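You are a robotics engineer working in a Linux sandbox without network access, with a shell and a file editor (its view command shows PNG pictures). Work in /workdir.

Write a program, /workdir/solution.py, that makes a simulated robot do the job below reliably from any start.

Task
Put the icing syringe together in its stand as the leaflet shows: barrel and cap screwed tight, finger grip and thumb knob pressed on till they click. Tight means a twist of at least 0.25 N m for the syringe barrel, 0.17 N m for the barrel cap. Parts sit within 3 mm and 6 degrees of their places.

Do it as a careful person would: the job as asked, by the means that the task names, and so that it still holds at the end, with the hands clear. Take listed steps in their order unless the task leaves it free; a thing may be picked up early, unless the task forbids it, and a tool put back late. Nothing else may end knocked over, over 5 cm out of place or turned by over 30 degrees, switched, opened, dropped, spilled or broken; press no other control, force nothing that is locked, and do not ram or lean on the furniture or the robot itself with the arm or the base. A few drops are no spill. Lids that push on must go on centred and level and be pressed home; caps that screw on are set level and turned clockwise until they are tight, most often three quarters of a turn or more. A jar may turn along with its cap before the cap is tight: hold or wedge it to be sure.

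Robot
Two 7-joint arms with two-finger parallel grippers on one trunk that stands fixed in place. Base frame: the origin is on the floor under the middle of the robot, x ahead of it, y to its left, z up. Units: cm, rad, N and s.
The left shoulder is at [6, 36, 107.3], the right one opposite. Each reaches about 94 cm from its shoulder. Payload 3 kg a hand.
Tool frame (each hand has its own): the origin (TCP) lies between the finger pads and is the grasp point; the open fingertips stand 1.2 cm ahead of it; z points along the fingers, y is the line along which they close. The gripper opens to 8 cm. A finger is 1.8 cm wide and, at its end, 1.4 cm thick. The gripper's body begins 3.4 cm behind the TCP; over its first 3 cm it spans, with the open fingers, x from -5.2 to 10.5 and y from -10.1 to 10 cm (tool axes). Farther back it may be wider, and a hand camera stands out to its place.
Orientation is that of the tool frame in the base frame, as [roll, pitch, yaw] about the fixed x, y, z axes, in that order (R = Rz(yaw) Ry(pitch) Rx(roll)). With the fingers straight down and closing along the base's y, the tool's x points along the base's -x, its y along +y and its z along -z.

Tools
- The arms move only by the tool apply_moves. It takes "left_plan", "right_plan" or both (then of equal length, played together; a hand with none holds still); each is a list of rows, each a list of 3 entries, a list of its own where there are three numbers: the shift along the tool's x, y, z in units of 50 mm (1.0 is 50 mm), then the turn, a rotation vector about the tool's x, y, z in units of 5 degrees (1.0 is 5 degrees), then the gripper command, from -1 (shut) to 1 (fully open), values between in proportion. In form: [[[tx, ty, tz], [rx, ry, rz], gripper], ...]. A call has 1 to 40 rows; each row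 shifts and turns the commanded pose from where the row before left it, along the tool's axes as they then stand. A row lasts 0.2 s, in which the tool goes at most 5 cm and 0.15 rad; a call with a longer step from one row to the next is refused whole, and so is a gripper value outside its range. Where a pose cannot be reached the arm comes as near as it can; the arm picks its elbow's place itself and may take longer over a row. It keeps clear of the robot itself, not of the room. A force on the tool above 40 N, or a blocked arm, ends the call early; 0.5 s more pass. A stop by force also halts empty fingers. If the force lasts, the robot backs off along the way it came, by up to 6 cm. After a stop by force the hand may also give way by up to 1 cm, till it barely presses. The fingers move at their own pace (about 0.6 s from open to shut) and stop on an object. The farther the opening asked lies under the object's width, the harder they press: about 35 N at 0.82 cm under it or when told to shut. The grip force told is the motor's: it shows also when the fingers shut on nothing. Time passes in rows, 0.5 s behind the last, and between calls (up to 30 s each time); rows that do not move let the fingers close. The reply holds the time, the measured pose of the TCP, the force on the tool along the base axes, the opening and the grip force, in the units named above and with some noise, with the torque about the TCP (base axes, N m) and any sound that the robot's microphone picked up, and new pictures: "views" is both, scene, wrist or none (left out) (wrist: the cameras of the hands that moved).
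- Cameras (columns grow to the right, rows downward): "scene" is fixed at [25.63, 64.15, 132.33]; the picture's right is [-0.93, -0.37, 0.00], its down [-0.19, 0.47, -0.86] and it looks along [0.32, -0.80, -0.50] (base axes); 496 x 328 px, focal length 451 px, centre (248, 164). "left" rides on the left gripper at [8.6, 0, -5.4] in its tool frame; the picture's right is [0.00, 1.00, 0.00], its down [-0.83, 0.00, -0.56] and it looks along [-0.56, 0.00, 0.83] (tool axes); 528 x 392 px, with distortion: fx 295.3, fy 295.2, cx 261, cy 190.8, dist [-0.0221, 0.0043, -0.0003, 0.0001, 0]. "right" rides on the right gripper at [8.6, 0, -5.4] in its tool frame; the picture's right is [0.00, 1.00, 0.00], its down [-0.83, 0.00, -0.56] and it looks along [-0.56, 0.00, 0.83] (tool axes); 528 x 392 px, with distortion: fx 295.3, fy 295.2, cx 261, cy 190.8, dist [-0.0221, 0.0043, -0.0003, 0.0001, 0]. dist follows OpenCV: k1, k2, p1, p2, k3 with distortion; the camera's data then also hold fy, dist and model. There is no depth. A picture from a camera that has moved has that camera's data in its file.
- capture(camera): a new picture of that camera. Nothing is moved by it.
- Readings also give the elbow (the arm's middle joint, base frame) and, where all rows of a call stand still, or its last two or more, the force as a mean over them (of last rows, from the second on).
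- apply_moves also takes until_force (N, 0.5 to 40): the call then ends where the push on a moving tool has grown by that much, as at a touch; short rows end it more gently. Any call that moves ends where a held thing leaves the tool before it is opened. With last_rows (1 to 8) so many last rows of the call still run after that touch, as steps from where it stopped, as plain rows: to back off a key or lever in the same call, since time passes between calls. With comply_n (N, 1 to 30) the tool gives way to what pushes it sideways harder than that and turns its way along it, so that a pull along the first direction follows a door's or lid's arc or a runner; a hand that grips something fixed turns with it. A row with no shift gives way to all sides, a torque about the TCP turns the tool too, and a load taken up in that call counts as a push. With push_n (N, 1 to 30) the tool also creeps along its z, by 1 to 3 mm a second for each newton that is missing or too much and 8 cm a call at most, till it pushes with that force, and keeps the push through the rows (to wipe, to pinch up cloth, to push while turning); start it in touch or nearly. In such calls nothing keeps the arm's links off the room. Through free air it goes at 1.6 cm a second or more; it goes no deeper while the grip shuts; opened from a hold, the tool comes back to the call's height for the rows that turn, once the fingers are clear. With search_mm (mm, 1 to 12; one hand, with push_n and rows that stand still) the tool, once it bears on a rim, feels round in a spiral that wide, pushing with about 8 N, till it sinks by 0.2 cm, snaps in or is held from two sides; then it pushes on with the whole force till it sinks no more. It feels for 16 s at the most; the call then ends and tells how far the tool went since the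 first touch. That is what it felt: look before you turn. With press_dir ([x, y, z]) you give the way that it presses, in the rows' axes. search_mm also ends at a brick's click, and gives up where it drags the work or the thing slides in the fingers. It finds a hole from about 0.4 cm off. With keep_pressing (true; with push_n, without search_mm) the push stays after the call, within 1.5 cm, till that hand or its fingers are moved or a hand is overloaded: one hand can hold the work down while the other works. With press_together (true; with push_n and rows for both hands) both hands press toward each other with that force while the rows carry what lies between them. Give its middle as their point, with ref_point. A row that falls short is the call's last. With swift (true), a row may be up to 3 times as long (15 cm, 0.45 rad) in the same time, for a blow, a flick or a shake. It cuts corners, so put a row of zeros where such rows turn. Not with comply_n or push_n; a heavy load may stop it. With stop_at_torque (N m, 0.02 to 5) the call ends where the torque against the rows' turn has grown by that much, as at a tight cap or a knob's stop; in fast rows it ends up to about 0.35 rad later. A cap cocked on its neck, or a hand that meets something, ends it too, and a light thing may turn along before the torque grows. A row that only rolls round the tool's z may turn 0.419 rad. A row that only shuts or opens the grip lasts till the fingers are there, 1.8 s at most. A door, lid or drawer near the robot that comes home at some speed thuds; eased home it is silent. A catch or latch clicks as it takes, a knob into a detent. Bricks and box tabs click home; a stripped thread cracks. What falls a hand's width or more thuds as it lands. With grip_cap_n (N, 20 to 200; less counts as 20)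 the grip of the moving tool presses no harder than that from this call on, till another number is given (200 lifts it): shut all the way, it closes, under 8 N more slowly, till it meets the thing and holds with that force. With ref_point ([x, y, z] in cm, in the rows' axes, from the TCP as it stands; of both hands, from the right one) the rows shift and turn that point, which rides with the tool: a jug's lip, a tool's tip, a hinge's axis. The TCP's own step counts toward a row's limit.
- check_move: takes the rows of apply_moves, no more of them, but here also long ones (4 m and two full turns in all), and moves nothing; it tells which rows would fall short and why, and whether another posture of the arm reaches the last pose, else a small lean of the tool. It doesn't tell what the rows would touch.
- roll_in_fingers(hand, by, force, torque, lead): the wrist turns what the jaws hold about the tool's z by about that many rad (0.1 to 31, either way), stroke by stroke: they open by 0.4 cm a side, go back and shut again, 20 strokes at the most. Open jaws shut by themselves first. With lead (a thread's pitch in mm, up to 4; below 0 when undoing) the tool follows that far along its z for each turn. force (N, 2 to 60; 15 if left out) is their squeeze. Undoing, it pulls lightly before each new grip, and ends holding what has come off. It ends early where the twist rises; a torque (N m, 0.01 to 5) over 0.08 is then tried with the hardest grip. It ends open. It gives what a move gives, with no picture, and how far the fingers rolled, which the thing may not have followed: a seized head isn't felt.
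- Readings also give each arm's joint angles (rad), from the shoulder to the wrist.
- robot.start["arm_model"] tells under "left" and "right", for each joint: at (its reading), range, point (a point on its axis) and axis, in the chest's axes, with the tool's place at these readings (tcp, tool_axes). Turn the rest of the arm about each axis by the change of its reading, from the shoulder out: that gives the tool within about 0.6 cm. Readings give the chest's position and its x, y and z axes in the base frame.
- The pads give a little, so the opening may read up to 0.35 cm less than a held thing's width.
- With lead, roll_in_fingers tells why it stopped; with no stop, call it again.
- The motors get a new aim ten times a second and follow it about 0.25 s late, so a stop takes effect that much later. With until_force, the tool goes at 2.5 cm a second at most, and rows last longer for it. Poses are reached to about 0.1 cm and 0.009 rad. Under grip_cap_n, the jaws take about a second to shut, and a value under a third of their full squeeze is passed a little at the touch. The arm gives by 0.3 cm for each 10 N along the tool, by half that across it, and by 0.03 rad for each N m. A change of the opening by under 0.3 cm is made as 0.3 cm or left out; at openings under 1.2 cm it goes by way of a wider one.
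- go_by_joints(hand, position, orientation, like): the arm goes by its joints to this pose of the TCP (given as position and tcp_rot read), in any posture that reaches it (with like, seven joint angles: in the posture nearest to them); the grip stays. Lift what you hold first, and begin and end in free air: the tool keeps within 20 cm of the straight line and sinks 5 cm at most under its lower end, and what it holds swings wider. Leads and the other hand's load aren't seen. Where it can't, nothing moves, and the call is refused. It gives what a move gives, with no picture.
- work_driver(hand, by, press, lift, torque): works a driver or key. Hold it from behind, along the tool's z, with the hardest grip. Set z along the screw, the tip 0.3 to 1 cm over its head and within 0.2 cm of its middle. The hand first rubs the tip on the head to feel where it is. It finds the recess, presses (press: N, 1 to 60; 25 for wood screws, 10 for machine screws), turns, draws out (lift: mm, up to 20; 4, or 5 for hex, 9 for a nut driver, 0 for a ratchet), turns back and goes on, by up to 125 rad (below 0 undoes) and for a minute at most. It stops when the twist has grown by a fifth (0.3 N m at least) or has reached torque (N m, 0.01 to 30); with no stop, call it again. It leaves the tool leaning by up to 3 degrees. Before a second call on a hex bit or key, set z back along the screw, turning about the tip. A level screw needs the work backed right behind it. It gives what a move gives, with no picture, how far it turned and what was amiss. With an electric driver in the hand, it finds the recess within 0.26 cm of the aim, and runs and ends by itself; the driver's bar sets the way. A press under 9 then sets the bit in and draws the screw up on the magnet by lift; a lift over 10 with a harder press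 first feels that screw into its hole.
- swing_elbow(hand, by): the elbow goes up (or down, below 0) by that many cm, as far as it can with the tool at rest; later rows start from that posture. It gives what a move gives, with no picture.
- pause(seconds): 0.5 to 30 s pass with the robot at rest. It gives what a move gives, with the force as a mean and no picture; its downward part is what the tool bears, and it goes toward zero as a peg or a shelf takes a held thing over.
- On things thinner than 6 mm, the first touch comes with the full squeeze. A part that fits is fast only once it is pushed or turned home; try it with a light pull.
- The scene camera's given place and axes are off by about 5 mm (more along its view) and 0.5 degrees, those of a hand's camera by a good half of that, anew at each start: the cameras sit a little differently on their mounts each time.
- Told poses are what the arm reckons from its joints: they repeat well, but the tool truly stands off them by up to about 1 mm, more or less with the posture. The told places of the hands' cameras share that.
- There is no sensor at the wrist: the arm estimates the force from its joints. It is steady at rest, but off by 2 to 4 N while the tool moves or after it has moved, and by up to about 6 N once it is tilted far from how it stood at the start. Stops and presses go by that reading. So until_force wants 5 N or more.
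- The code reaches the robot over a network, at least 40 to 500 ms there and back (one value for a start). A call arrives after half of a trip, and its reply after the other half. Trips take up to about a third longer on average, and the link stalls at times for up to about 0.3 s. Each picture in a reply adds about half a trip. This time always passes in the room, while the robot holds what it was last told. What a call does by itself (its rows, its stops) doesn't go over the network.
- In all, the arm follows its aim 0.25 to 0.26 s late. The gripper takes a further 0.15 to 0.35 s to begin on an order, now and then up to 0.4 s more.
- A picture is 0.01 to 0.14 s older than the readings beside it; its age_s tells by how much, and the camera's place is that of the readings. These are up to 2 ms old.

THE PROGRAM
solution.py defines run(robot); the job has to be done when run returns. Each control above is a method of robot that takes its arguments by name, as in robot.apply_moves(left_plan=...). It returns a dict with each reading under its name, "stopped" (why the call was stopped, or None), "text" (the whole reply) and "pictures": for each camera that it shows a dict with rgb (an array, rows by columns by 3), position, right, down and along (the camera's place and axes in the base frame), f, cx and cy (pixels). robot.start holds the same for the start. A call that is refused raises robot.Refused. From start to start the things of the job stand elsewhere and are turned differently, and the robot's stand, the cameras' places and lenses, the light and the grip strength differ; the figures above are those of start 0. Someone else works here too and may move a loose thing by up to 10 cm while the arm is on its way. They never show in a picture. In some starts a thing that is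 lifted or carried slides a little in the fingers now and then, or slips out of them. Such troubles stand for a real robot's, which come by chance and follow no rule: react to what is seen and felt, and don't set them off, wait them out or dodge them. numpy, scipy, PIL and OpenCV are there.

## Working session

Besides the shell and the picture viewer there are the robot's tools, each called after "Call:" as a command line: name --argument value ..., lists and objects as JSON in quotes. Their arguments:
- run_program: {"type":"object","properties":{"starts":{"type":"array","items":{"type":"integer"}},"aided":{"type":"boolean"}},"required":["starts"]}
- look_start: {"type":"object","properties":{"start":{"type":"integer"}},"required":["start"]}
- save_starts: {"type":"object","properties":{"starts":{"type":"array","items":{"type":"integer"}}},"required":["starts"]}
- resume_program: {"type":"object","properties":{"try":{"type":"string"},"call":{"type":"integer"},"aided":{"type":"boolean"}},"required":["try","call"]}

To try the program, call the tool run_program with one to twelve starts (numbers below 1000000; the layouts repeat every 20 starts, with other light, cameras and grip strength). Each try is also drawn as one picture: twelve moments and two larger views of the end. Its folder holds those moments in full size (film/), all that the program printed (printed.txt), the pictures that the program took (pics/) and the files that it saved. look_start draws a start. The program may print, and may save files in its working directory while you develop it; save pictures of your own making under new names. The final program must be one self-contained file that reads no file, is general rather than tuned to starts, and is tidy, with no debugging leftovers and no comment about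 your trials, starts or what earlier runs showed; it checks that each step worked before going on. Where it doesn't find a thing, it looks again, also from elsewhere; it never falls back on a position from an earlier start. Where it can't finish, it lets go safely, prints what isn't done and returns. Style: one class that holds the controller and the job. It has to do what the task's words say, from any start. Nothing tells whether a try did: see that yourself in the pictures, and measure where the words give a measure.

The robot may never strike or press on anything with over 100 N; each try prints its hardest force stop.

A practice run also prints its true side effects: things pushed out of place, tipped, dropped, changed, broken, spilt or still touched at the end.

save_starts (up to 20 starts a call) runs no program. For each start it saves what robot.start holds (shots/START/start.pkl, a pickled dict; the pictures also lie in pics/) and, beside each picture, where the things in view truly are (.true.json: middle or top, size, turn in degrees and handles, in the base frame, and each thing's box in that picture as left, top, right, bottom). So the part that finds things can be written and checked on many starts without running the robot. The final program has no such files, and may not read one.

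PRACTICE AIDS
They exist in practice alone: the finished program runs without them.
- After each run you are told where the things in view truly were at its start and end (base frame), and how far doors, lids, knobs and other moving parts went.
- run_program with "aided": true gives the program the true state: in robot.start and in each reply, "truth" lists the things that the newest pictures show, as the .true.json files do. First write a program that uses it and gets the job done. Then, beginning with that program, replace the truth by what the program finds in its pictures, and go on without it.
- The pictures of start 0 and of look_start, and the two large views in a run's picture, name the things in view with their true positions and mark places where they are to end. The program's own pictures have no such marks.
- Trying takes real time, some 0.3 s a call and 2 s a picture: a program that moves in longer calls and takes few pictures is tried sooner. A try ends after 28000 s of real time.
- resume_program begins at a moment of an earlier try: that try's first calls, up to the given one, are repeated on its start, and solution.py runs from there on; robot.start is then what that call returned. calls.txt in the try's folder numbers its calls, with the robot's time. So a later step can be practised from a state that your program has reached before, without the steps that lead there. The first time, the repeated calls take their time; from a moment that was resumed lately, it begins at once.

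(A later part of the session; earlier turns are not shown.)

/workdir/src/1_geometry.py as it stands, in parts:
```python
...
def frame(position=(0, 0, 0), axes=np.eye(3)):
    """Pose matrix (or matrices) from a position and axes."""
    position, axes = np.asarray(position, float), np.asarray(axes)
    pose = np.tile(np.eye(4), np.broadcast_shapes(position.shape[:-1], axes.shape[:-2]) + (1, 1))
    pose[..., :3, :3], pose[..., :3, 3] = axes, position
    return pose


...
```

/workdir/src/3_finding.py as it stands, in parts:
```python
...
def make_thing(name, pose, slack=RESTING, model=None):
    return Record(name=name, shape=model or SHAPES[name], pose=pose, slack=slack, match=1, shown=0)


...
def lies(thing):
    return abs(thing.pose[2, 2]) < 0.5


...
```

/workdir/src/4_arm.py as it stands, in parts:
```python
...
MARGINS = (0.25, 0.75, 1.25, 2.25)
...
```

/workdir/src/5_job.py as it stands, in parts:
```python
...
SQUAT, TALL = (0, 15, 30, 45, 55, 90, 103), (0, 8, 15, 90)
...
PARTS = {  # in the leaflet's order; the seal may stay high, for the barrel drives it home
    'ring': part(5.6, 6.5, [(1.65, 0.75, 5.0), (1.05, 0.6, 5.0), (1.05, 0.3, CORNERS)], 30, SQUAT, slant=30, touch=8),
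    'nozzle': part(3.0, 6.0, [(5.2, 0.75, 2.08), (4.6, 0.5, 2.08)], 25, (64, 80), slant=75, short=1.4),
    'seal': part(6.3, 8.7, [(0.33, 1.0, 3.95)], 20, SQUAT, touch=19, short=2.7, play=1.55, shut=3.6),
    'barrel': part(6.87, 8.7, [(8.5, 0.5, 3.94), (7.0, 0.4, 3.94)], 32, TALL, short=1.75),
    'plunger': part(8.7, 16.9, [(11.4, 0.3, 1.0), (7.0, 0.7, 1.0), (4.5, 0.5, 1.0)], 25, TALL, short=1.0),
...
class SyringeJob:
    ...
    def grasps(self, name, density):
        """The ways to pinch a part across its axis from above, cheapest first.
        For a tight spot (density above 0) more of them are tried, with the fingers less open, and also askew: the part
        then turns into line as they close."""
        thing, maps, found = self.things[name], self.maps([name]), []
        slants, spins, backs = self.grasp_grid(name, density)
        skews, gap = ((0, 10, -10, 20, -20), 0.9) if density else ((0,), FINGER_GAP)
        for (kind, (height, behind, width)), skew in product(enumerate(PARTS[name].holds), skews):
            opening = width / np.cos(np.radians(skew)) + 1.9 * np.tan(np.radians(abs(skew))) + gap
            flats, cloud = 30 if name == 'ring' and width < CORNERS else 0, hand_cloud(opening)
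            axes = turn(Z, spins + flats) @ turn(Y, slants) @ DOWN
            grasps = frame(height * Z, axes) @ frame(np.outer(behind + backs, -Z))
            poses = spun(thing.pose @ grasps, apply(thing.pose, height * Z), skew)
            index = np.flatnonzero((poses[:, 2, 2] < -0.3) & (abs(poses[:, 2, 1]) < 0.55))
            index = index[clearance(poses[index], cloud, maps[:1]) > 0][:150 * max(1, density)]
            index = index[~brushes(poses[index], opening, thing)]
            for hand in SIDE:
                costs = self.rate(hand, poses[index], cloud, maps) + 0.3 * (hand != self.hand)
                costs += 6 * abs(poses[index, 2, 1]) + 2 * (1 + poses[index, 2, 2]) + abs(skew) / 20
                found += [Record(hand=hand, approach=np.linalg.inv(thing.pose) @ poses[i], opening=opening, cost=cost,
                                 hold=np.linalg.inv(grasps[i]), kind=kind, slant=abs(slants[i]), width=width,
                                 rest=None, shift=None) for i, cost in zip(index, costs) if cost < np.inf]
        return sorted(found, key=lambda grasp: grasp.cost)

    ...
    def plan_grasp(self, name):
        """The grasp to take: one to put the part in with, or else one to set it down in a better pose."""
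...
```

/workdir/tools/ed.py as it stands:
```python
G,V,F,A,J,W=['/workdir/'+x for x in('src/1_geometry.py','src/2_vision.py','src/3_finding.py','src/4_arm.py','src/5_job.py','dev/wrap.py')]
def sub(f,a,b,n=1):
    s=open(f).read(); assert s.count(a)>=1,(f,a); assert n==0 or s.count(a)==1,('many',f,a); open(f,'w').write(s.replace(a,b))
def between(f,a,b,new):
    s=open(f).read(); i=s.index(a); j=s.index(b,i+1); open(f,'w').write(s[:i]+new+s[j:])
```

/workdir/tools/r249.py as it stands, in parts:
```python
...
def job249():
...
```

```bash
cd /workdir; for s in 249 309 329 409 429 449 469; do echo "=== $s"; sed -n '/mount nozzle/,$p' runs/045_start$s/log.txt | grep -v "picture\|is_home\|height_over" | cut -c1-190 | head -64; done
```

```text
=== 249
> mount nozzle t151 cpu38 #75 left
 > pick nozzle t151 cpu38 #75 left
  plan left kind 0 slant 51 op 3.0 cost 6.7 rest None (5.4s)
  track True nozzle at [70.7, 22.74, 76.86] tilt 0.0 yaw 6.1 m 0.59 sh 1.00 | true [70.7, 22.8, 76.8] t0 y171 (0.0s)
  #83 t171 {'until_force': 7} [69.9, 22.71, 79.92] F [0.7, 2.2, 3.1] op 2.94 0.1  
  #84 t172 {'grip_cap_n': 25} [69.9, 22.72, 79.92] F [0.8, 2.2, 2.9] op 2.08 23.1  
 > insert nozzle t174 cpu44 #85 left
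  hold change [0.22, 0.03, -0.11] [0.3, -0.1, 0.4] m0 0.39 max 0.39 nozzle at [56.65, -1.16, 87.22] tilt 0.5 yaw -0.4 m 1.00 sh 0.00 | true [56.6, -1.1, 87.0] t1 y162
  search False stand at [56.65, -1.1, 77.87] tilt 0.1 yaw 103.5 m 0.47 sh 0.35 | true [56.6, -1.1, 77.2] t0 y-77 (0.6s)
  track True stand at [56.65, -1.1, 77.87] tilt 0.1 yaw 103.5 m 0.47 sh 0.35 | true [56.6, -1.1, 77.2] t0 y-77 (0.7s)
  #94 t193 {'until_force': 6} [55.82, -0.91, 83.17] F [-0.4, 2.2, 1.5] op 2.05 21.1 stopped in row 11 (left hand): touch 
> confirm nozzle t197 cpu45 #96 left
 track True stand at [56.62, -1.13, 78.3] tilt 0.1 yaw 103.3 m 0.57 sh 1.00 | true [56.6, -1.1, 77.2] t0 y-77 (0.1s)
mounted nozzle ([56.6, -1.0, 79.8], 0, [77.0, 82.7])
> draw_back t206 cpu47 #102 left
END t216 cpu47 pics 26
=== 309
> mount nozzle t135 cpu30 #76 left
 > pick nozzle t135 cpu30 #76 left
  > inspect nozzle t135 cpu35 #76 left
   search True nozzle at [70.67, 22.71, 76.89] tilt 0.0 yaw -3.7 m 0.64 sh 1.00 | true [70.7, 22.8, 76.8] t0 y171 (2.5s)
  plan_shove left [-7.88, -1.38, 0.0] drags True op 0 cost 12.3 (0.8s)
  track True nozzle at [70.68, 22.75, 76.95] tilt 0.0 yaw -3.7 m 0.63 sh 1.00 | true [70.7, 22.8, 76.8] t0 y171 (0.0s)
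  #89 t169 {'until_force': 7} [69.76, 23.44, 82.01] F [0.4, -1.3, 0.2] op 0.0 0.1  
  #90 t170 {'until_force': 5} [69.75, 23.44, 81.67] F [0.9, -1.1, -0.9] op 0.0 0.0 stopped in row 3 (left hand): touch 
  #91 t174 {'push_n': 5} [61.88, 22.17, 78.58] F [1.1, -1.2, 0.0] op 0.0 0.0  
  plan left kind 0 slant 0 op 3.3 cost 0.7 rest None (0.1s)
  search True nozzle at [70.67, 22.76, 76.95] tilt 0.0 yaw 137.6 m 0.57 sh 1.00 | true [70.7, 22.8, 76.8] t0 y171 (3.1s)
  track False nozzle at [70.67, 22.76, 76.95] tilt 0.0 yaw -3.7 m 0.57 sh 1.00 | true [70.7, 22.8, 76.8] t0 y171 (3.2s)
  plan_shove left [-10.46, 3.4, 0.0] drags True op 8 cost 11.2 (0.6s)
  track True nozzle at [70.66, 22.78, 76.96] tilt 0.0 yaw -3.7 m 0.65 sh 1.00 | true [70.7, 22.8, 76.8] t0 y171 (0.1s)
  #106 t207 {'until_force': 7} [65.77, 20.55, 82.21] F [-0.3, 0.2, 1.0] op 8.0 0.1  
  #107 t209 {'until_force': 5} [65.85, 20.52, 81.61] F [-0.3, 0.2, 2.7] op 8.0 0.1  
  #108 t213 {'push_n': 5} [55.4, 24.02, 79.42] F [3.3, -2.0, 3.5] op 7.98 0.0  
  plan left kind 0 slant 0 op 3.3 cost 0.0 rest None (0.2s)
  search True nozzle at [70.39, 19.75, 75.64] tilt 64.0 yaw 129.4 m 0.57 sh 0.74 | true [70.4, 19.8, 75.7] t63 y107 (4.9s)
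  search True seal at [50.99, 21.87, 78.34] tilt 0.0 yaw -5.0 m 0.65 sh 1.00 | true [51.0, 22.0, 78.5] t5 y-81 (0.4s)
  track False nozzle at [70.39, 19.75, 75.64] tilt 64.0 yaw -32.2 m 0.57 sh 0.74 | true [70.4, 19.8, 75.7] t63 y107 (5.4s)
  !! plan_shove RuntimeError('there is no way to get at the nozzle')
> draw_back t223 cpu64 #115 left
> mount nozzle t236 cpu64 #116 left
 > pick nozzle t236 cpu64 #116 left
  > inspect nozzle t236 cpu66 #116 left
   search True nozzle at [70.16, 19.78, 76.04] tilt 113.0 yaw -50.2 m 0.40 sh 0.88 | true [70.2, 20.0, 75.7] t63 y112 (2.5s)
  !! plan_shove RuntimeError('there is no way to get at the nozzle')
> draw_back t243 cpu74 #119 left
> mount nozzle t253 cpu74 #120 left
 > pick nozzle t253 cpu74 #120 left
  > inspect nozzle t253 cpu76 #120 left
   search True nozzle at [70.18, 19.89, 75.68] tilt 64.0 yaw -43.9 m 0.39 sh 0.79 | true [69.4, 21.8, 75.7] t63 y116 (4.5s)
  !! plan_shove RuntimeError('there is no way to get at the nozzle')
> draw_back t270 cpu85 #127 left
> mount nozzle t282 cpu85 #128 left
 > pick nozzle t282 cpu85 #128 left
  > inspect nozzle t282 cpu87 #128 left
   search True nozzle at [69.51, 23.91, 75.68] tilt 64.0 yaw -112.8 m 0.67 sh 1.00 | true [69.7, 24.2, 75.7] t63 y-160 (3.6s)
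  plan left kind 0 slant 20 op 3.8 cost 5.2 rest None (0.6s)
  search True nozzle at [70.06, 24.68, 75.61] tilt 64.0 yaw -132.8 m 0.52 sh 1.00 | true [70.1, 24.8, 75.7] t63 y-149 (4.9s)
  track False nozzle at [70.06, 24.68, 75.61] tilt 64.0 yaw -126.6 m 0.52 sh 1.00 | true [70.1, 24.8, 75.7] t63 y-149 (4.9s)
  plan left kind 0 slant 70 op 3.8 cost 5.6 rest None (0.6s)
  track True nozzle at [70.14, 24.69, 75.66] tilt 64.0 yaw -126.7 m 0.54 sh 1.00 | true [70.1, 24.8, 75.7] t63 y-149 (0.0s)
  #146 t327 {'until_force': 7} [68.23, 25.88, 77.33] F [-1.4, -0.7, 1.9] op 3.97 0.1  
  #147 t329 {'grip_cap_n': 25} [68.23, 25.89, 77.38] F [-0.5, -2.0, 2.7] op 1.99 21.8  
 > insert nozzle t331 cpu97 #148 left
  hold change [0.23, 0.04, -0.06] [0.1, -0.3, 0.4] m0 0.40 max 0.40 nozzle at [56.72, -1.16, 90.28] tilt 0.6 yaw 164.9 m 1.00 sh 0.00 | true [56.7, -1.1, 90.3] t1 y156
  search True cap at [58.19, -12.53, 75.34] tilt 0.0 yaw -3.7 m 0.73 sh 0.98 | true [58.2, -12.5, 75.4] t0 y-156 (1.9s)
  track True stand at [56.62, -1.12, 77.85] tilt 0.1 yaw 104.8 m 0.73 sh 0.16 | true [56.6, -1.1, 77.2] t0 y-76 (1.9s)
  #156 t350 {'until_force': 6} [56.07, -1.62, 82.92] F [2.8, -2.5, 2.0] op 1.99 21.8 stopped in row 9 (left hand): touch 
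> confirm nozzle t353 cpu100 #158 left
 track True stand at [56.59, -1.13, 78.31] tilt 0.2 yaw 103.6 m 0.67 sh 1.00 | true [56.6, -1.1, 77.2] t0 y-76 (0.1s)
mounted nozzle ([56.5, -1.0, 79.8], 0, [77.0, 82.7])
> draw_back t359 cpu100 #164 left
END t367 cpu100 pics 41
=== 329
> mount nozzle t150 cpu43 #78 left
 > pick nozzle t150 cpu43 #78 left
  > inspect nozzle t150 cpu49 #78 left
   search True nozzle at [70.7, 22.79, 76.89] tilt 0.0 yaw 2.7 m 0.71 sh 1.00 | true [70.7, 22.8, 76.8] t0 y171 (2.3s)
  plan left kind 0 slant 57 op 3.0 cost 7.6 rest None (4.8s)
  track True nozzle at [70.71, 22.81, 76.96] tilt 0.0 yaw 2.7 m 0.73 sh 1.00 | true [70.7, 22.8, 76.8] t0 y171 (0.0s)
  #89 t179 {'until_force': 7} [70.05, 22.74, 79.82] F [0.8, 0.1, 2.6] op 2.98 0.1  
  #90 t180 {'grip_cap_n': 25} [70.05, 22.75, 79.8] F [0.9, 0.2, 2.7] op 2.1 22.9  
 > insert nozzle t182 cpu56 #91 left
  hold change [0.0, 0.0, 0.0] [0.0, 0.0, -0.0] m0 0.48 max 0.48 nozzle at [56.59, -0.99, 87.02] tilt 0.4 yaw -0.8 m 1.00 sh 0.00 | true [56.6, -0.9, 86.9] t1 y168
  track True stand at [56.67, -1.05, 77.89] tilt 0.1 yaw 104.4 m 0.52 sh 0.28 | true [56.6, -1.1, 77.2] t0 y-77 (0.1s)
  #100 t199 {'until_force': 6} [56.03, -1.03, 83.12] F [1.6, 0.8, 3.9] op 2.1 22.2 stopped in row 10 (left hand): touch 
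> confirm nozzle t202 cpu57 #102 left
 track True stand at [56.62, -1.05, 78.32] tilt 0.1 yaw 103.0 m 0.67 sh 1.00 | true [56.6, -1.1, 77.2] t0 y-77 (0.1s)
mounted nozzle ([56.7, -1.0, 79.8], 0, [77.0, 82.7])
> draw_back t211 cpu57 #108 left
END t220 cpu57 pics 27
=== 409
> mount nozzle t135 cpu52 #75 left
 > pick nozzle t135 cpu52 #75 left
  > inspect nozzle t135 cpu52 #75 left
   search True nozzle at [70.65, 22.82, 76.9] tilt 0.0 yaw -0.4 m 0.51 sh 1.00 | true [70.7, 22.8, 76.8] t0 y171 (3.4s)
  plan_shove left [-10.43, 3.49, 0.0] drags True op 8 cost 11.1 (0.4s)
  track True nozzle at [70.61, 22.79, 76.85] tilt 0.0 yaw -0.4 m 0.51 sh 1.00 | true [70.7, 22.8, 76.8] t0 y171 (0.1s)
  #87 t157 {'until_force': 7} [65.62, 23.13, 81.97] F [-1.2, 1.0, -0.5] op 7.97 0.0  
  #88 t158 {'until_force': 5} [65.62, 23.16, 81.38] F [0.0, 1.9, -0.9] op 7.97 0.1 stopped in row 3 (left hand): touch 
  #89 t163 {'push_n': 5} [55.07, 26.64, 77.62] F [-1.0, 0.7, -0.7] op 7.97 0.0  
  plan left kind 0 slant 0 op 3.3 cost 0.0 rest None (0.2s)
  search False nozzle at [62.18, 25.59, 76.85] tilt 0.0 yaw 1.5 m 0.03 sh 1.00 | true [74.0, 19.5, 75.7] t63 y53 (5.1s)
  > find nozzle t170 cpu62 #96 left
   search True nozzle at [73.93, 19.53, 75.65] tilt 64.0 yaw 27.0 m 0.51 sh 0.89 | true [74.0, 19.5, 75.7] t63 y53 (3.8s)
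  track False nozzle at [73.93, 19.53, 75.65] tilt 64.0 yaw 27.0 m 0.51 sh 0.89 | true [74.0, 19.5, 75.7] t63 y53 (9.2s)
  !! plan_shove RuntimeError('there is no way to get at the nozzle')
> draw_back t186 cpu70 #105 left
> mount nozzle t196 cpu70 #106 left
 > pick nozzle t196 cpu70 #106 left
  > inspect nozzle t196 cpu72 #106 left
   search True nozzle at [74.12, 19.49, 74.29] tilt 76.3 yaw -20.2 m 0.51 sh 0.83 | true [74.0, 19.5, 75.7] t63 y53 (2.6s)
  !! plan_shove RuntimeError('there is no way to get at the nozzle')
UNWOUND [45.0, 29.96, 114.02] [0.052, -0.518, 0.087, 2.405, 0.044, 1.253, 0.117]
> mount nozzle t210 cpu78 #109 left
 > pick nozzle t210 cpu78 #109 left
  > inspect nozzle t210 cpu80 #109 left
   search True nozzle at [74.05, 19.28, 75.73] tilt 54.3 yaw -70.5 m 0.57 sh 0.74 | true [74.0, 19.5, 75.7] t63 y53 (3.4s)
  !! plan_shove RuntimeError('there is no way to get at the nozzle')
UNWOUND [44.99, 29.96, 114.02] [0.052, -0.518, 0.087, 2.405, 0.044, 1.253, 0.115]
> mount nozzle t219 cpu85 #112 left
 > pick nozzle t219 cpu85 #112 left
  > inspect nozzle t219 cpu85 #112 left
   search True nozzle at [73.79, 19.35, 75.97] tilt 56.4 yaw -35.9 m 0.59 sh 0.76 | true [74.0, 19.5, 75.7] t63 y53 (3.7s)
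  !! plan_shove RuntimeError('there is no way to get at the nozzle')
UNWOUND [44.99, 29.96, 114.02] [0.052, -0.518, 0.087, 2.405, 0.044, 1.253, 0.115]
> mount nozzle t226 cpu90 #115 left
 > pick nozzle t226 cpu90 #115 left
  > inspect nozzle t226 cpu90 #115 left
   search True nozzle at [74.18, 19.03, 76.06] tilt 113.0 yaw -152.7 m 0.37 sh 0.86 | true [74.0, 19.5, 75.7] t63 y53 (3.4s)
  !! plan_shove RuntimeError('there is no way to get at the nozzle')
UNWOUND [44.99, 29.96, 114.02] [0.052, -0.518, 0.087, 2.405, 0.044, 1.253, 0.115]
> mount nozzle t234 cpu97 #118 left
 > pick nozzle t234 cpu97 #118 left
  > inspect nozzle t234 cpu99 #118 left
   search True nozzle at [73.94, 19.31, 75.8] tilt 56.7 yaw -11.3 m 0.58 sh 0.76 | true [74.0, 19.5, 75.7] t63 y53 (3.4s)
  !! plan_shove RuntimeError('there is no way to get at the nozzle')
UNWOUND [44.99, 29.96, 114.02] [0.052, -0.518, 0.087, 2.405, 0.044, 1.253, 0.115]
> mount nozzle t243 cpu104 #121 left
 > pick nozzle t243 cpu104 #121 left
  > inspect nozzle t243 cpu104 #121 left
   search True nozzle at [73.53, 19.44, 76.31] tilt 55.5 yaw 178.1 m 0.59 sh 0.78 | true [74.0, 19.5, 75.7] t63 y53 (3.6s)
  !! plan_shove RuntimeError('there is no way to get at the nozzle')
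UNWOUND [44.99, 29.96, 114.02] [0.052, -0.518, 0.087, 2.405, 0.044, 1.253, 0.115]
> mount nozzle t250 cpu109 #124 left
 > pick nozzle t250 cpu109 #124 left
  > inspect nozzle t250 cpu109 #124 left
   search True nozzle at [74.19, 19.22, 75.63] tilt 54.4 yaw -54.3 m 0.58 sh 0.70 | true [74.0, 19.5, 75.7] t63 y53 (3.6s)
  !! plan_shove RuntimeError('there is no way to get at the nozzle')
!! attempt RuntimeError('there is no way to get at the nozzle')
CRASH Traceback (most recent call last):
  File "solution.py", line 1868, in run
    try: _run(r)
         ~~~~^^^
  File "solution.py", line 1881, in _run
    job=SyringeJob(robot); job.attempt(job.survey); job.attempt(job.assemble,'ring'); job.attempt(job.assemble,'nozzle'); job.attempt(job.withdraw)
=== 429
> mount nozzle t145 cpu36 #76 left
 > pick nozzle t145 cpu36 #76 left
  > inspect nozzle t145 cpu36 #76 left
   search True nozzle at [70.69, 22.76, 76.89] tilt 0.0 yaw -0.9 m 0.61 sh 1.00 | true [70.7, 22.8, 76.8] t0 y171 (3.5s)
  plan_shove left [-10.43, 3.51, 0.0] drags True op 8 cost 11.5 (0.6s)
  track True nozzle at [70.71, 22.76, 76.83] tilt 0.0 yaw -0.9 m 0.61 sh 1.00 | true [70.7, 22.8, 76.8] t0 y171 (0.1s)
  #87 t172 {'until_force': 7} [66.77, 22.01, 81.37] F [-2.1, -2.0, -2.1] op 7.96 0.1  
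  #88 t173 {'until_force': 5} [66.81, 22.08, 81.05] F [-1.0, -1.7, 0.3] op 7.96 0.0 stopped in row 3 (left hand): touch 
  #89 t178 {'push_n': 5} [56.4, 25.53, 78.69] F [1.9, -1.9, 5.6] op 7.92 0.1  
  plan left kind 0 slant 0 op 3.3 cost 0.0 rest None (0.2s)
  search True nozzle at [70.19, 22.54, 75.65] tilt 64.0 yaw -102.3 m 0.59 sh 1.00 | true [70.2, 22.6, 75.7] t63 y164 (3.2s)
  search True seal at [51.75, 21.9, 78.37] tilt 0.0 yaw 0.8 m 0.77 sh 1.00 | true [51.8, 21.9, 78.4] t0 y-81 (0.1s)
  track False nozzle at [70.19, 22.54, 75.65] tilt 64.0 yaw 38.4 m 0.59 sh 1.00 | true [70.2, 22.6, 75.7] t63 y164 (3.3s)
  plan left kind 0 slant 17 op 3.8 cost 5.9 rest None (0.5s)
  track True nozzle at [70.25, 22.58, 75.6] tilt 64.0 yaw 39.3 m 0.53 sh 1.00 | true [70.2, 22.6, 75.7] t63 y164 (0.0s)
  #104 t205 {'until_force': 7} [67.58, 23.09, 77.19] F [-0.8, -1.2, -3.1] op 3.86 0.0  
  #105 t207 {'grip_cap_n': 25} [67.56, 23.06, 77.19] F [-0.4, -1.6, -0.1] op 2.11 22.1  
 > insert nozzle t208 cpu45 #106 left
  hold change [0.22, 0.01, 0.19] [0.0, -1.4, -0.0] m0 0.36 max 0.58 nozzle at [56.72, -1.06, 86.72] tilt 1.2 yaw 74.2 m 1.00 sh 0.00 | true [56.8, -1.0, 86.8] t1 y-142
  track True stand at [56.57, -1.19, 77.84] tilt 0.1 yaw 104.4 m 0.62 sh 0.84 | true [56.6, -1.1, 77.2] t0 y-77 (0.1s)
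  #114 t224 {'until_force': 6} [56.6, -1.17, 83.31] F [-1.1, -1.3, 1.3] op 2.11 22.0 stopped in row 12 (left hand): touch 
> confirm nozzle t227 cpu45 #116 left
 track True stand at [56.57, -1.18, 78.29] tilt 0.1 yaw 104.3 m 0.64 sh 1.00 | true [56.6, -1.1, 77.2] t0 y-77 (0.1s)
mounted nozzle ([56.5, -1.1, 79.8], 0, [77.0, 82.7])
> draw_back t235 cpu46 #122 left
END t243 cpu46 pics 31
=== 449
> mount nozzle t138 cpu39 #76 left
 > pick nozzle t138 cpu39 #76 left
  > inspect nozzle t138 cpu39 #76 left
   search True nozzle at [70.62, 22.72, 76.88] tilt 0.0 yaw -3.2 m 0.68 sh 1.00 | true [70.7, 22.8, 76.8] t0 y171 (3.1s)
  plan_shove left [-10.25, 4.0, 0.0] drags True op 8 cost 11.4 (0.6s)
  track True nozzle at [70.61, 22.71, 76.84] tilt 0.0 yaw -3.2 m 0.65 sh 1.00 | true [70.7, 22.8, 76.8] t0 y171 (0.1s)
  #88 t161 {'until_force': 7} [65.31, 21.08, 81.62] F [1.4, 1.1, 0.9] op 8.01 0.1  
  #89 t163 {'until_force': 5} [65.37, 21.14, 81.12] F [0.0, 0.6, 0.3] op 8.01 0.0 stopped in row 3 (left hand): touch 
  #90 t168 {'push_n': 5} [55.01, 25.11, 79.48] F [-0.4, 0.8, -0.5] op 8.01 0.1  
  plan left kind 0 slant 0 op 3.3 cost 0.0 rest None (0.2s)
  search True nozzle at [70.16, 19.46, 75.64] tilt 64.0 yaw -63.6 m 0.67 sh 0.82 | true [70.3, 19.5, 75.6] t63 y87 (3.1s)
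  search True seal at [50.35, 21.56, 78.08] tilt 18.1 yaw -104.9 m 0.75 sh 1.00 | true [50.7, 21.9, 78.5] t18 y-77 (0.9s)
  track False nozzle at [70.16, 19.46, 75.64] tilt 64.0 yaw -26.2 m 0.67 sh 0.82 | true [70.3, 19.5, 75.6] t63 y87 (4.1s)
  !! plan_shove RuntimeError('there is no way to get at the nozzle')
> draw_back t176 cpu52 #97 left
> mount nozzle t188 cpu52 #98 left
 > pick nozzle t188 cpu52 #98 left
  > inspect nozzle t188 cpu55 #98 left
   search True nozzle at [69.45, 20.06, 75.66] tilt 64.0 yaw -76.3 m 0.67 sh 0.82 | true [69.5, 20.2, 75.7] t63 y111 (2.5s)
  !! plan_shove RuntimeError('there is no way to get at the nozzle')
> draw_back t195 cpu62 #101 left
> mount nozzle t205 cpu62 #102 left
 > pick nozzle t205 cpu62 #102 left
  > inspect nozzle t205 cpu65 #102 left
   search True nozzle at [68.7, 19.05, 76.81] tilt 180.0 yaw 2.9 m 0.34 sh 0.88 | true [69.5, 20.2, 75.7] t63 y111 (2.5s)
  plan_shove left [-10.07, 4.44, 0.0] drags True op 8 cost 12.8 (1.1s)
  search True nozzle at [69.47, 20.02, 75.71] tilt 64.0 yaw 101.5 m 0.53 sh 0.67 | true [69.5, 20.2, 75.7] t63 y111 (3.1s)
  track False nozzle at [69.47, 20.02, 75.71] tilt 64.0 yaw -34.7 m 0.53 sh 0.67 | true [69.5, 20.2, 75.7] t63 y111 (3.1s)
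  !! plan_shove RuntimeError('there is no way to get at the nozzle')
> draw_back t223 cpu76 #111 left
> mount nozzle t234 cpu76 #112 left
 > pick nozzle t234 cpu76 #112 left
  > inspect nozzle t234 cpu79 #112 left
   search True nozzle at [68.76, 19.03, 76.81] tilt 180.0 yaw 0.5 m 0.40 sh 0.88 | true [69.5, 20.2, 75.7] t63 y111 (2.4s)
  plan_shove left [-10.99, 0.42, 0.0] drags True op 8 cost 16.9 (2.2s)
  search False nozzle at [69.28, 18.68, 76.81] tilt 180.0 yaw 0.3 m 0.42 sh 0.11 | true [69.5, 20.2, 75.7] t63 y111 (3.1s)
  track True nozzle at [69.28, 18.68, 76.81] tilt 180.0 yaw 0.5 m 0.42 sh 0.11 | true [69.5, 20.2, 75.7] t63 y111 (3.1s)
  !! plan_shove RuntimeError('there is no way to get at the nozzle')
> draw_back t253 cpu89 #121 left
> mount nozzle t261 cpu89 #122 left
 > pick nozzle t261 cpu89 #122 left
  > inspect nozzle t261 cpu89 #122 left
   #128 t275 {} [68.08, 19.52, 90.1] F [0.6, 0.3, 0.1] op 7.98 0.1 stopped in row 2 (left hand): the force on the tool passed its limit at 40 N (the readings are from after the stop); the 
   !! move RuntimeError('the arm did not get where it was sent')
> draw_back t275 cpu89 #128 left
> mount nozzle t277 cpu89 #129 left
 > pick nozzle t277 cpu89 #129 left
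  > inspect nozzle t277 cpu89 #129 left
   search True nozzle at [68.87, 21.8, 75.66] tilt 64.0 yaw -79.4 m 0.50 sh 1.00 | true [69.0, 21.8, 75.7] t63 y113 (5.9s)
  plan right kind 0 slant 23 op 3.0 cost 7.4 rest None (0.5s)
  search False nozzle at [69.03, 21.79, 75.66] tilt 64.0 yaw -79.0 m 0.45 sh 1.00 | true [69.0, 21.8, 75.7] t63 y113 (3.3s)
  track True nozzle at [69.03, 21.79, 75.66] tilt 64.0 yaw -79.1 m 0.45 sh 1.00 | true [69.0, 21.8, 75.7] t63 y113 (3.3s)
  #148 t328 {'until_force': 7} [66.25, 21.5, 77.39] F [1.0, 0.7, 1.8] op 2.94 0.0  
  #149 t330 {'grip_cap_n': 25} [66.24, 21.5, 77.37] F [1.3, 0.6, 2.3] op 2.07 23.3  
 > insert nozzle t331 cpu99 #150 right
  hold change [0.0, 0.0, 0.0] [-0.0, -0.0, -0.0] m0 0.43 max 0.44 nozzle at [56.55, -1.16, 90.03] tilt 0.3 yaw -165.5 m 1.00 sh 0.00 | true [56.7, -1.4, 89.8] t0 y43
  track True stand at [56.57, -1.13, 77.97] tilt 0.1 yaw 104.5 m 0.62 sh 0.72 | true [56.6, -1.1, 77.2] t0 y-77 (0.1s)
  #160 t347 {'until_force': 6} [56.77, -1.4, 84.97] F [-0.6, 1.6, -0.2] op 2.07 22.9 stopped in row 6 (right hand): touch 
  #161 t351 {'push_n': 10, 'search_mm': 3} [56.75, -1.18, 83.29] F [0.6, 0.5, 1.2] op 1.99 20.4 stopped in row 4 (right hand): it sank and bears again, or is held from two sides; the command
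  #162 t352 {'until_force': 6} [56.74, -1.18, 83.29] F [0.8, 0.5, 1.2] op 1.99 21.0 stopped in row 2 (right hand): touch 
> confirm nozzle t355 cpu100 #164 right
 track True stand at [56.56, -1.12, 78.32] tilt 0.1 yaw 103.1 m 0.60 sh 1.00 | true [56.6, -1.1, 77.2] t0 y-77 (0.1s)
mounted nozzle ([56.6, -1.1, 79.8], 0, [77.0, 82.7])
> draw_back t362 cpu100 #170 right
=== 469
> mount nozzle t128 cpu37 #75 left
 > pick nozzle t128 cpu37 #75 left
  > inspect nozzle t128 cpu37 #75 left
   search True nozzle at [70.77, 22.81, 76.9] tilt 0.0 yaw 0.5 m 0.64 sh 1.00 | true [70.7, 22.8, 76.8] t0 y171 (2.9s)
  plan_shove left [-9.86, 4.87, 0.0] drags True op 8 cost 11.4 (0.6s)
  track True nozzle at [70.75, 22.86, 76.87] tilt 0.0 yaw 0.5 m 0.63 sh 1.00 | true [70.7, 22.8, 76.8] t0 y171 (0.0s)
  #86 t151 {'until_force': 7} [66.67, 23.14, 81.64] F [-2.1, -0.3, 1.9] op 7.95 0.0  
  #87 t152 {'until_force': 5} [66.76, 23.16, 81.11] F [-1.6, -1.4, 5.4] op 7.97 0.1  
  #88 t157 {'push_n': 5} [56.71, 28.08, 79.16] F [-1.7, 0.4, -0.6] op 7.95 0.1  
  plan left kind 0 slant 0 op 3.3 cost 0.0 rest None (0.2s)
  search True nozzle at [69.52, 23.33, 75.64] tilt 64.0 yaw -105.7 m 0.63 sh 1.00 | true [69.4, 23.3, 75.7] t63 y178 (3.3s)
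  track False nozzle at [69.52, 23.33, 75.64] tilt 64.0 yaw 43.1 m 0.63 sh 1.00 | true [69.4, 23.3, 75.7] t63 y178 (3.3s)
  plan right kind 0 slant 21 op 3.8 cost 4.9 rest None (0.6s)
  track True nozzle at [69.51, 23.48, 75.61] tilt 64.0 yaw 43.5 m 0.52 sh 1.00 | true [69.4, 23.3, 75.7] t63 y178 (0.0s)
  #105 t186 {'until_force': 7} [66.9, 24.42, 77.22] F [-1.2, -1.3, -0.6] op 3.86 0.1  
  #106 t188 {'grip_cap_n': 25} [66.89, 24.42, 77.23] F [-1.3, -1.3, -0.8] op 1.99 20.9  
 > insert nozzle t190 cpu45 #107 right
  hold change [0.14, -0.05, 0.29] [-0.2, -0.2, 0.1] m0 0.30 max 0.45 nozzle at [56.73, -1.11, 86.79] tilt 0.7 yaw -0.1 m 1.00 sh 0.00 | true [56.9, -1.4, 86.8] t1 y156
  track True stand at [56.77, -1.07, 77.86] tilt 0.0 yaw 104.9 m 0.66 sh 0.80 | true [56.6, -1.2, 77.2] t0 y-76 (0.1s)
  #115 t204 {'until_force': 6} [56.77, -1.21, 84.83] F [1.5, -0.6, 0.0] op 1.99 20.6 stopped in row 8 (right hand): touch 
  #116 t207 {'push_n': 10, 'search_mm': 3} [56.76, -1.22, 83.37] F [-2.0, -1.9, 1.1] op 1.99 20.6 stopped in row 4 (right hand): it sank and bears again, or is held from two sides; the comma
  #117 t208 {'until_force': 6} [56.76, -1.23, 83.37] F [-1.3, -2.1, 0.6] op 1.99 20.8 stopped in row 2 (right hand): touch 
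> confirm nozzle t211 cpu46 #119 right
 track True stand at [56.79, -1.07, 78.3] tilt 0.2 yaw 103.8 m 0.65 sh 1.00 | true [56.6, -1.2, 77.2] t0 y-76 (0.1s)
mounted nozzle ([56.8, -1.3, 79.8], 0, [77.0, 82.7])
> draw_back t218 cpu46 #125 right
END t226 cpu46 pics 31
```

```bash
cd /workdir && cat tools/rp.py | head -30; cat > /tmp/t2.py <<'E'
import pickle,numpy as np,sys
from scipy.spatial.transform import Rotation as R
def load(run):
    f=open('/workdir/runs/%s/replies.pkl'%run,'rb'); L=[]
    while True:
        try: L.append(pickle.load(f))
        except EOFError: return L
def show(run,a,b,h='left'):
    L=load(run)
    for i in range(a,b):
        r=L[i]
        if isinstance(r,dict) and h+'_position' in r:
            M=R.from_euler('xyz',r[h+'_tcp_rot']).as_matrix()
            print(i,r[h+'_position'],'x',M[:,0].round(2),'z',M[:,2].round(2),r[h+'_joint angles'],'F',r[h+'_wrist_force'],r.get(h+'_elbow'),(r.get('stopped') or '')[:400])
show('045_start449',120,130)
print(load('045_start449')[128]['text'][:900])
print(); show('045_start249',75,88); print(); show('045_start329',82,93)
E
python3 /tmp/t2.py
```

```text
import pickle,numpy as np,sys
f=open('/workdir/runs/%s/replies.pkl'%sys.argv[1],'rb'); R=[]
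while True:
    try: R.append(pickle.load(f))
    except EOFError: break
h=sys.argv[2]
for i in range(int(sys.argv[3]),int(sys.argv[4])+1):
    r=R[i]
    if isinstance(r,dict) and 'left_position' in r:
        print(i,r['time'],r[h+'_position'],np.round(r[h+'_tcp_rot'],2).tolist(),'q',np.round(r[h+'_joint angles'],2).tolist(),'F',r[h+'_wrist_force'],'M',r[h+'_wrist_torque'],r[h+'_opening'],[l[:250] for l in r['text'].split('\n') if not l.startswith(('left_','right_','time','chest')) and l.strip()][:3] if len(sys.argv)>5 else '')
120 [68.6, 24.09, 94.14] x [ 0.6  -0.28  0.75] z [ 0.8   0.16 -0.58] [-0.178, 0.335, 0.374, 2.122, -2.129, 0.443, -1.244] F [3.5, -2.8, 0.8] [23.9, 36.21, 134.61] 
122 [68.6, 24.11, 101.18] x [ 0.6  -0.28  0.75] z [ 0.8   0.16 -0.58] [-0.182, 0.194, 0.353, 2.14, -1.894, 0.353, -1.466] F [2.9, -4.0, 0.8] [19.98, 35.7, 136.8] 
124 [67.23, 19.35, 90.0] x [ 0.85 -0.32  0.42] z [ 0.4  -0.15 -0.91] [-0.431, 0.504, 0.63, 2.135, -0.846, 0.232, -2.63] F [2.1, -1.4, 0.1] [27.2, 40.41, 131.8] 
127 [68.35, 19.69, 98.62] x [-0.76  0.63  0.17] z [-0.13  0.1  -0.99] [-2.264, -0.586, 2.395, 1.607, 0.325, 1.258, -0.632] F [0.5, 1.0, 0.8] [24.71, 22.29, 130.29] 
128 [68.08, 19.52, 90.1] x [-0.76  0.63  0.17] z [-0.13  0.11 -0.99] [-2.283, -0.689, 2.445, 1.681, 0.391, 1.098, -0.656] F [0.6, 0.3, 0.1] [26.31, 20.5, 127.71] stopped in row 2 (left hand): the force on the tool passed its limit at 40 N (the readings are from after the stop); the commanded pose is now the measured one
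129 [68.14, 19.62, 97.06] x [-0.76  0.63  0.18] z [-0.14  0.11 -0.98] [-2.258, -0.602, 2.398, 1.628, 0.33, 1.232, -0.632] F [1.0, -0.1, 0.2] [24.92, 21.89, 129.9] 
time: 275.0
left_position: [68.08, 19.52, 90.1]
left_tcp_rot: [3.14, -0.173, 2.447]
left_wrist_force: [0.6, 0.3, 0.1]
left_wrist_torque: [-0.08, 0.21, -0.01]
left_opening: 7.98
left_gripper_force: 0.1
left_joint angles: [-2.283, -0.689, 2.445, 1.681, 0.391, 1.098, -0.656]
left_elbow: [26.31, 20.5, 127.71]
right_position: [34.27, -59.18, 107.92]
right_tcp_rot: [3.14, 0.265, -2.176]
right_wrist_force: [-0.2, -0.6, 0.1]
right_wrist_torque: [0.04, 0.1, -0.03]
right_opening: 8.01
right_gripper_force: 0.1
right_joint angles: [-0.003, -0.735, -0.721, 2.587, -0.211, 1.155, -1.461]
right_elbow: [-10.59, -41.4, 134.9]
left joints allow a turn about the tool's z of: [3.142, -2.967]
chest position: [-0.01, -0.01, 107.31]
chest axes: [[1.0, 0.0, 0.0001], [0.0, 1.0, 0.0], [-0.0001, 0.0, 1.0]]
stops so far: 1, the hardest at 40 N
stopped in row 2 (left hand): the force on the tool passed its limit at 4

77 [70.14, 22.47, 93.77] x [0.55 0.31 0.78] z [ 0.68  0.38 -0.63] [0.271, 0.374, 0.0, 2.046, -1.567, 0.581, -1.019] F [-0.5, 1.9, 1.4] [24.49, 30.9, 133.71] 
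80 [69.96, 22.81, 93.8] x [0.63 0.   0.78] z [ 0.78  0.   -0.63] [0.103, 0.389, 0.04, 1.977, -2.302, 0.164, -0.754] F [0.7, 1.7, 2.4] [25.49, 33.72, 133.39] 
82 [69.93, 22.75, 82.28] x [ 0.63 -0.    0.78] z [ 0.78 -0.   -0.63] [0.019, 0.623, 0.169, 1.929, -2.581, 0.349, -0.511] F [0.7, 1.5, 2.9] [31.0, 34.11, 128.21] 
83 [69.9, 22.71, 79.92] x [ 0.63 -0.    0.78] z [ 0.78 -0.   -0.63] [0.014, 0.675, 0.18, 1.913, -2.613, 0.384, -0.487] F [0.7, 2.2, 3.1] [32.1, 34.2, 126.91] 
84 [69.9, 22.72, 79.92] x [ 0.63 -0.    0.78] z [ 0.78 -0.   -0.63] [0.014, 0.675, 0.18, 1.913, -2.613, 0.384, -0.487] F [0.8, 2.2, 2.9] [32.1, 34.2, 126.91] 
85 [69.92, 22.77, 82.84] x [ 0.63 -0.    0.78] z [ 0.78 -0.   -0.63] [0.021, 0.609, 0.166, 1.934, -2.569, 0.339, -0.52] F [0.0, 2.1, 0.9] [30.72, 34.11, 128.62] 
87 [56.37, -1.86, 90.15] x [0.18 0.6  0.78] z [ 0.23  0.74 -0.63] [0.74, 0.75, 0.159, 1.473, -0.813, 1.566, -0.695] F [0.3, 2.5, 1.4] [25.5, 16.5, 124.81] 

83 [70.19, 22.59, 93.71] x [0.48 0.26 0.84] z [ 0.74  0.4  -0.54] [0.288, 0.379, -0.002, 2.058, -1.731, 0.646, -0.866] F [1.6, -1.5, 3.5] [24.52, 30.49, 133.61] 
86 [70.03, 22.83, 93.54] x [ 0.54 -0.02  0.84] z [ 0.84 -0.02 -0.54] [0.094, 0.38, 0.086, 2.004, -2.592, 0.276, -0.483] F [0.7, -0.1, 1.2] [25.21, 33.5, 133.57] 
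88 [70.14, 22.79, 82.3] x [ 0.54 -0.02  0.84] z [ 0.84 -0.02 -0.54] [0.061, 0.613, 0.145, 1.97, -2.74, 0.469, -0.351] F [1.3, 1.9, 3.3] [30.7, 33.29, 128.51] 
89 [70.05, 22.74, 79.82] x [ 0.54 -0.01  0.84] z [ 0.84 -0.02 -0.54] [0.079, 0.667, 0.131, 1.957, -2.777, 0.508, -0.298] F [0.8, 0.1, 2.6] [31.8, 32.9, 127.1] 
90 [70.05, 22.75, 79.8] x [ 0.54 -0.01  0.84] z [ 0.84 -0.02 -0.54] [0.079, 0.667, 0.131, 1.955, -2.779, 0.508, -0.298] F [0.9, 0.2, 2.7] [31.8, 32.9, 127.1] 
91 [70.01, 22.77, 82.65] x [ 0.54 -0.01  0.84] z [ 0.84 -0.02 -0.54] [0.08, 0.6, 0.126, 1.977, -2.752, 0.463, -0.319] F [2.0, 0.6, 3.5] [30.4, 33.01, 128.8] 
```

```bash
cd /workdir && cat > /tmp/e.py <<'E'
exec(open('/workdir/tools/ed.py').read())
sub(J,'''        then turns into line as they close."""
        thing, maps, found = self.things[name], self.maps([name]), []
''','''        then turns into line as they close. A part that a shove would topple is at last tried with no margin at all."""
        thing, found = self.things[name], []
        topples = PARTS[name].tilts is not SQUAT and not lies(thing)
        maps = self.maps([name], (0, *MARGINS[:3]) if topples and density > 1 else MARGINS)
''')
E
python3 /tmp/e.py; cat > /tmp/t1.py <<'E'
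__name__='x'
exec(open('/workdir/tools/r249.py').read())
job,up,down=job249(); job.chance=np.random.default_rng(int(sys.argv[1]))
for dx in eval(sys.argv[2]):
  for dy in (-.15,.1):
    job.things['nozzle']=make_thing('nozzle',frame((dx,dy,0))@up); t=time.time()
    g=job.grasps('nozzle',5); p=job.plan_grasp('nozzle')
    print(dx,dy,len(g),p and (p.hand,round(p.slant),p.kind,p.rest,round(p.cost,1),np.round((up@p.approach)[:3,[0,3]].T,2).tolist()),'%.0fs'%(time.time()-t),flush=True)
E
(python3 /tmp/t1.py 1 "(-.2,0,.1)" > /tmp/o1 & python3 /tmp/t1.py 2 "(.2,.3,.45)" >/tmp/o2; wait); cat /tmp/o1 /tmp/o2; grep -h "leaflet" runs/045_start309/log.txt | head
```

```text
-0.2 -0.15 8 ('right', 44, 0, None, np.float64(4.8), [[-0.72, -0.0, -0.7], [70.19, 22.83, 79.9]]) 10s
-0.2 0.1 27 ('right', 49, 0, None, np.float64(5.1), [[0.66, 0.0, 0.75], [70.17, 22.83, 79.84]]) 6s
0 -0.15 6 ('right', 46, 0, None, np.float64(4.8), [[-0.69, 0.0, -0.72], [70.18, 22.83, 79.88]]) 10s
0 0.1 5 ('right', 46, 0, None, np.float64(5.3), [[-0.69, -0.0, -0.72], [70.15, 22.83, 79.91]]) 10s
0.1 -0.15 0 ('right', 50, 0, None, np.float64(5.4), [[0.65, 0.01, 0.76], [70.11, 22.82, 79.87]]) 10s
0.1 0.1 5 ('right', 47, 0, None, np.float64(5.0), [[0.68, 0.01, 0.73], [70.11, 22.82, 79.93]]) 11s
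0.2 -0.15 0 None 10s
0.2 0.1 0 ('right', 50, 0, None, np.float64(5.8), [[0.65, -0.0, 0.76], [70.1, 22.84, 79.88]]) 11s
0.3 -0.15 0 None 11s
0.3 0.1 2 None 11s
0.45 -0.15 0 None 11s
0.45 0.1 0 None 11s
```

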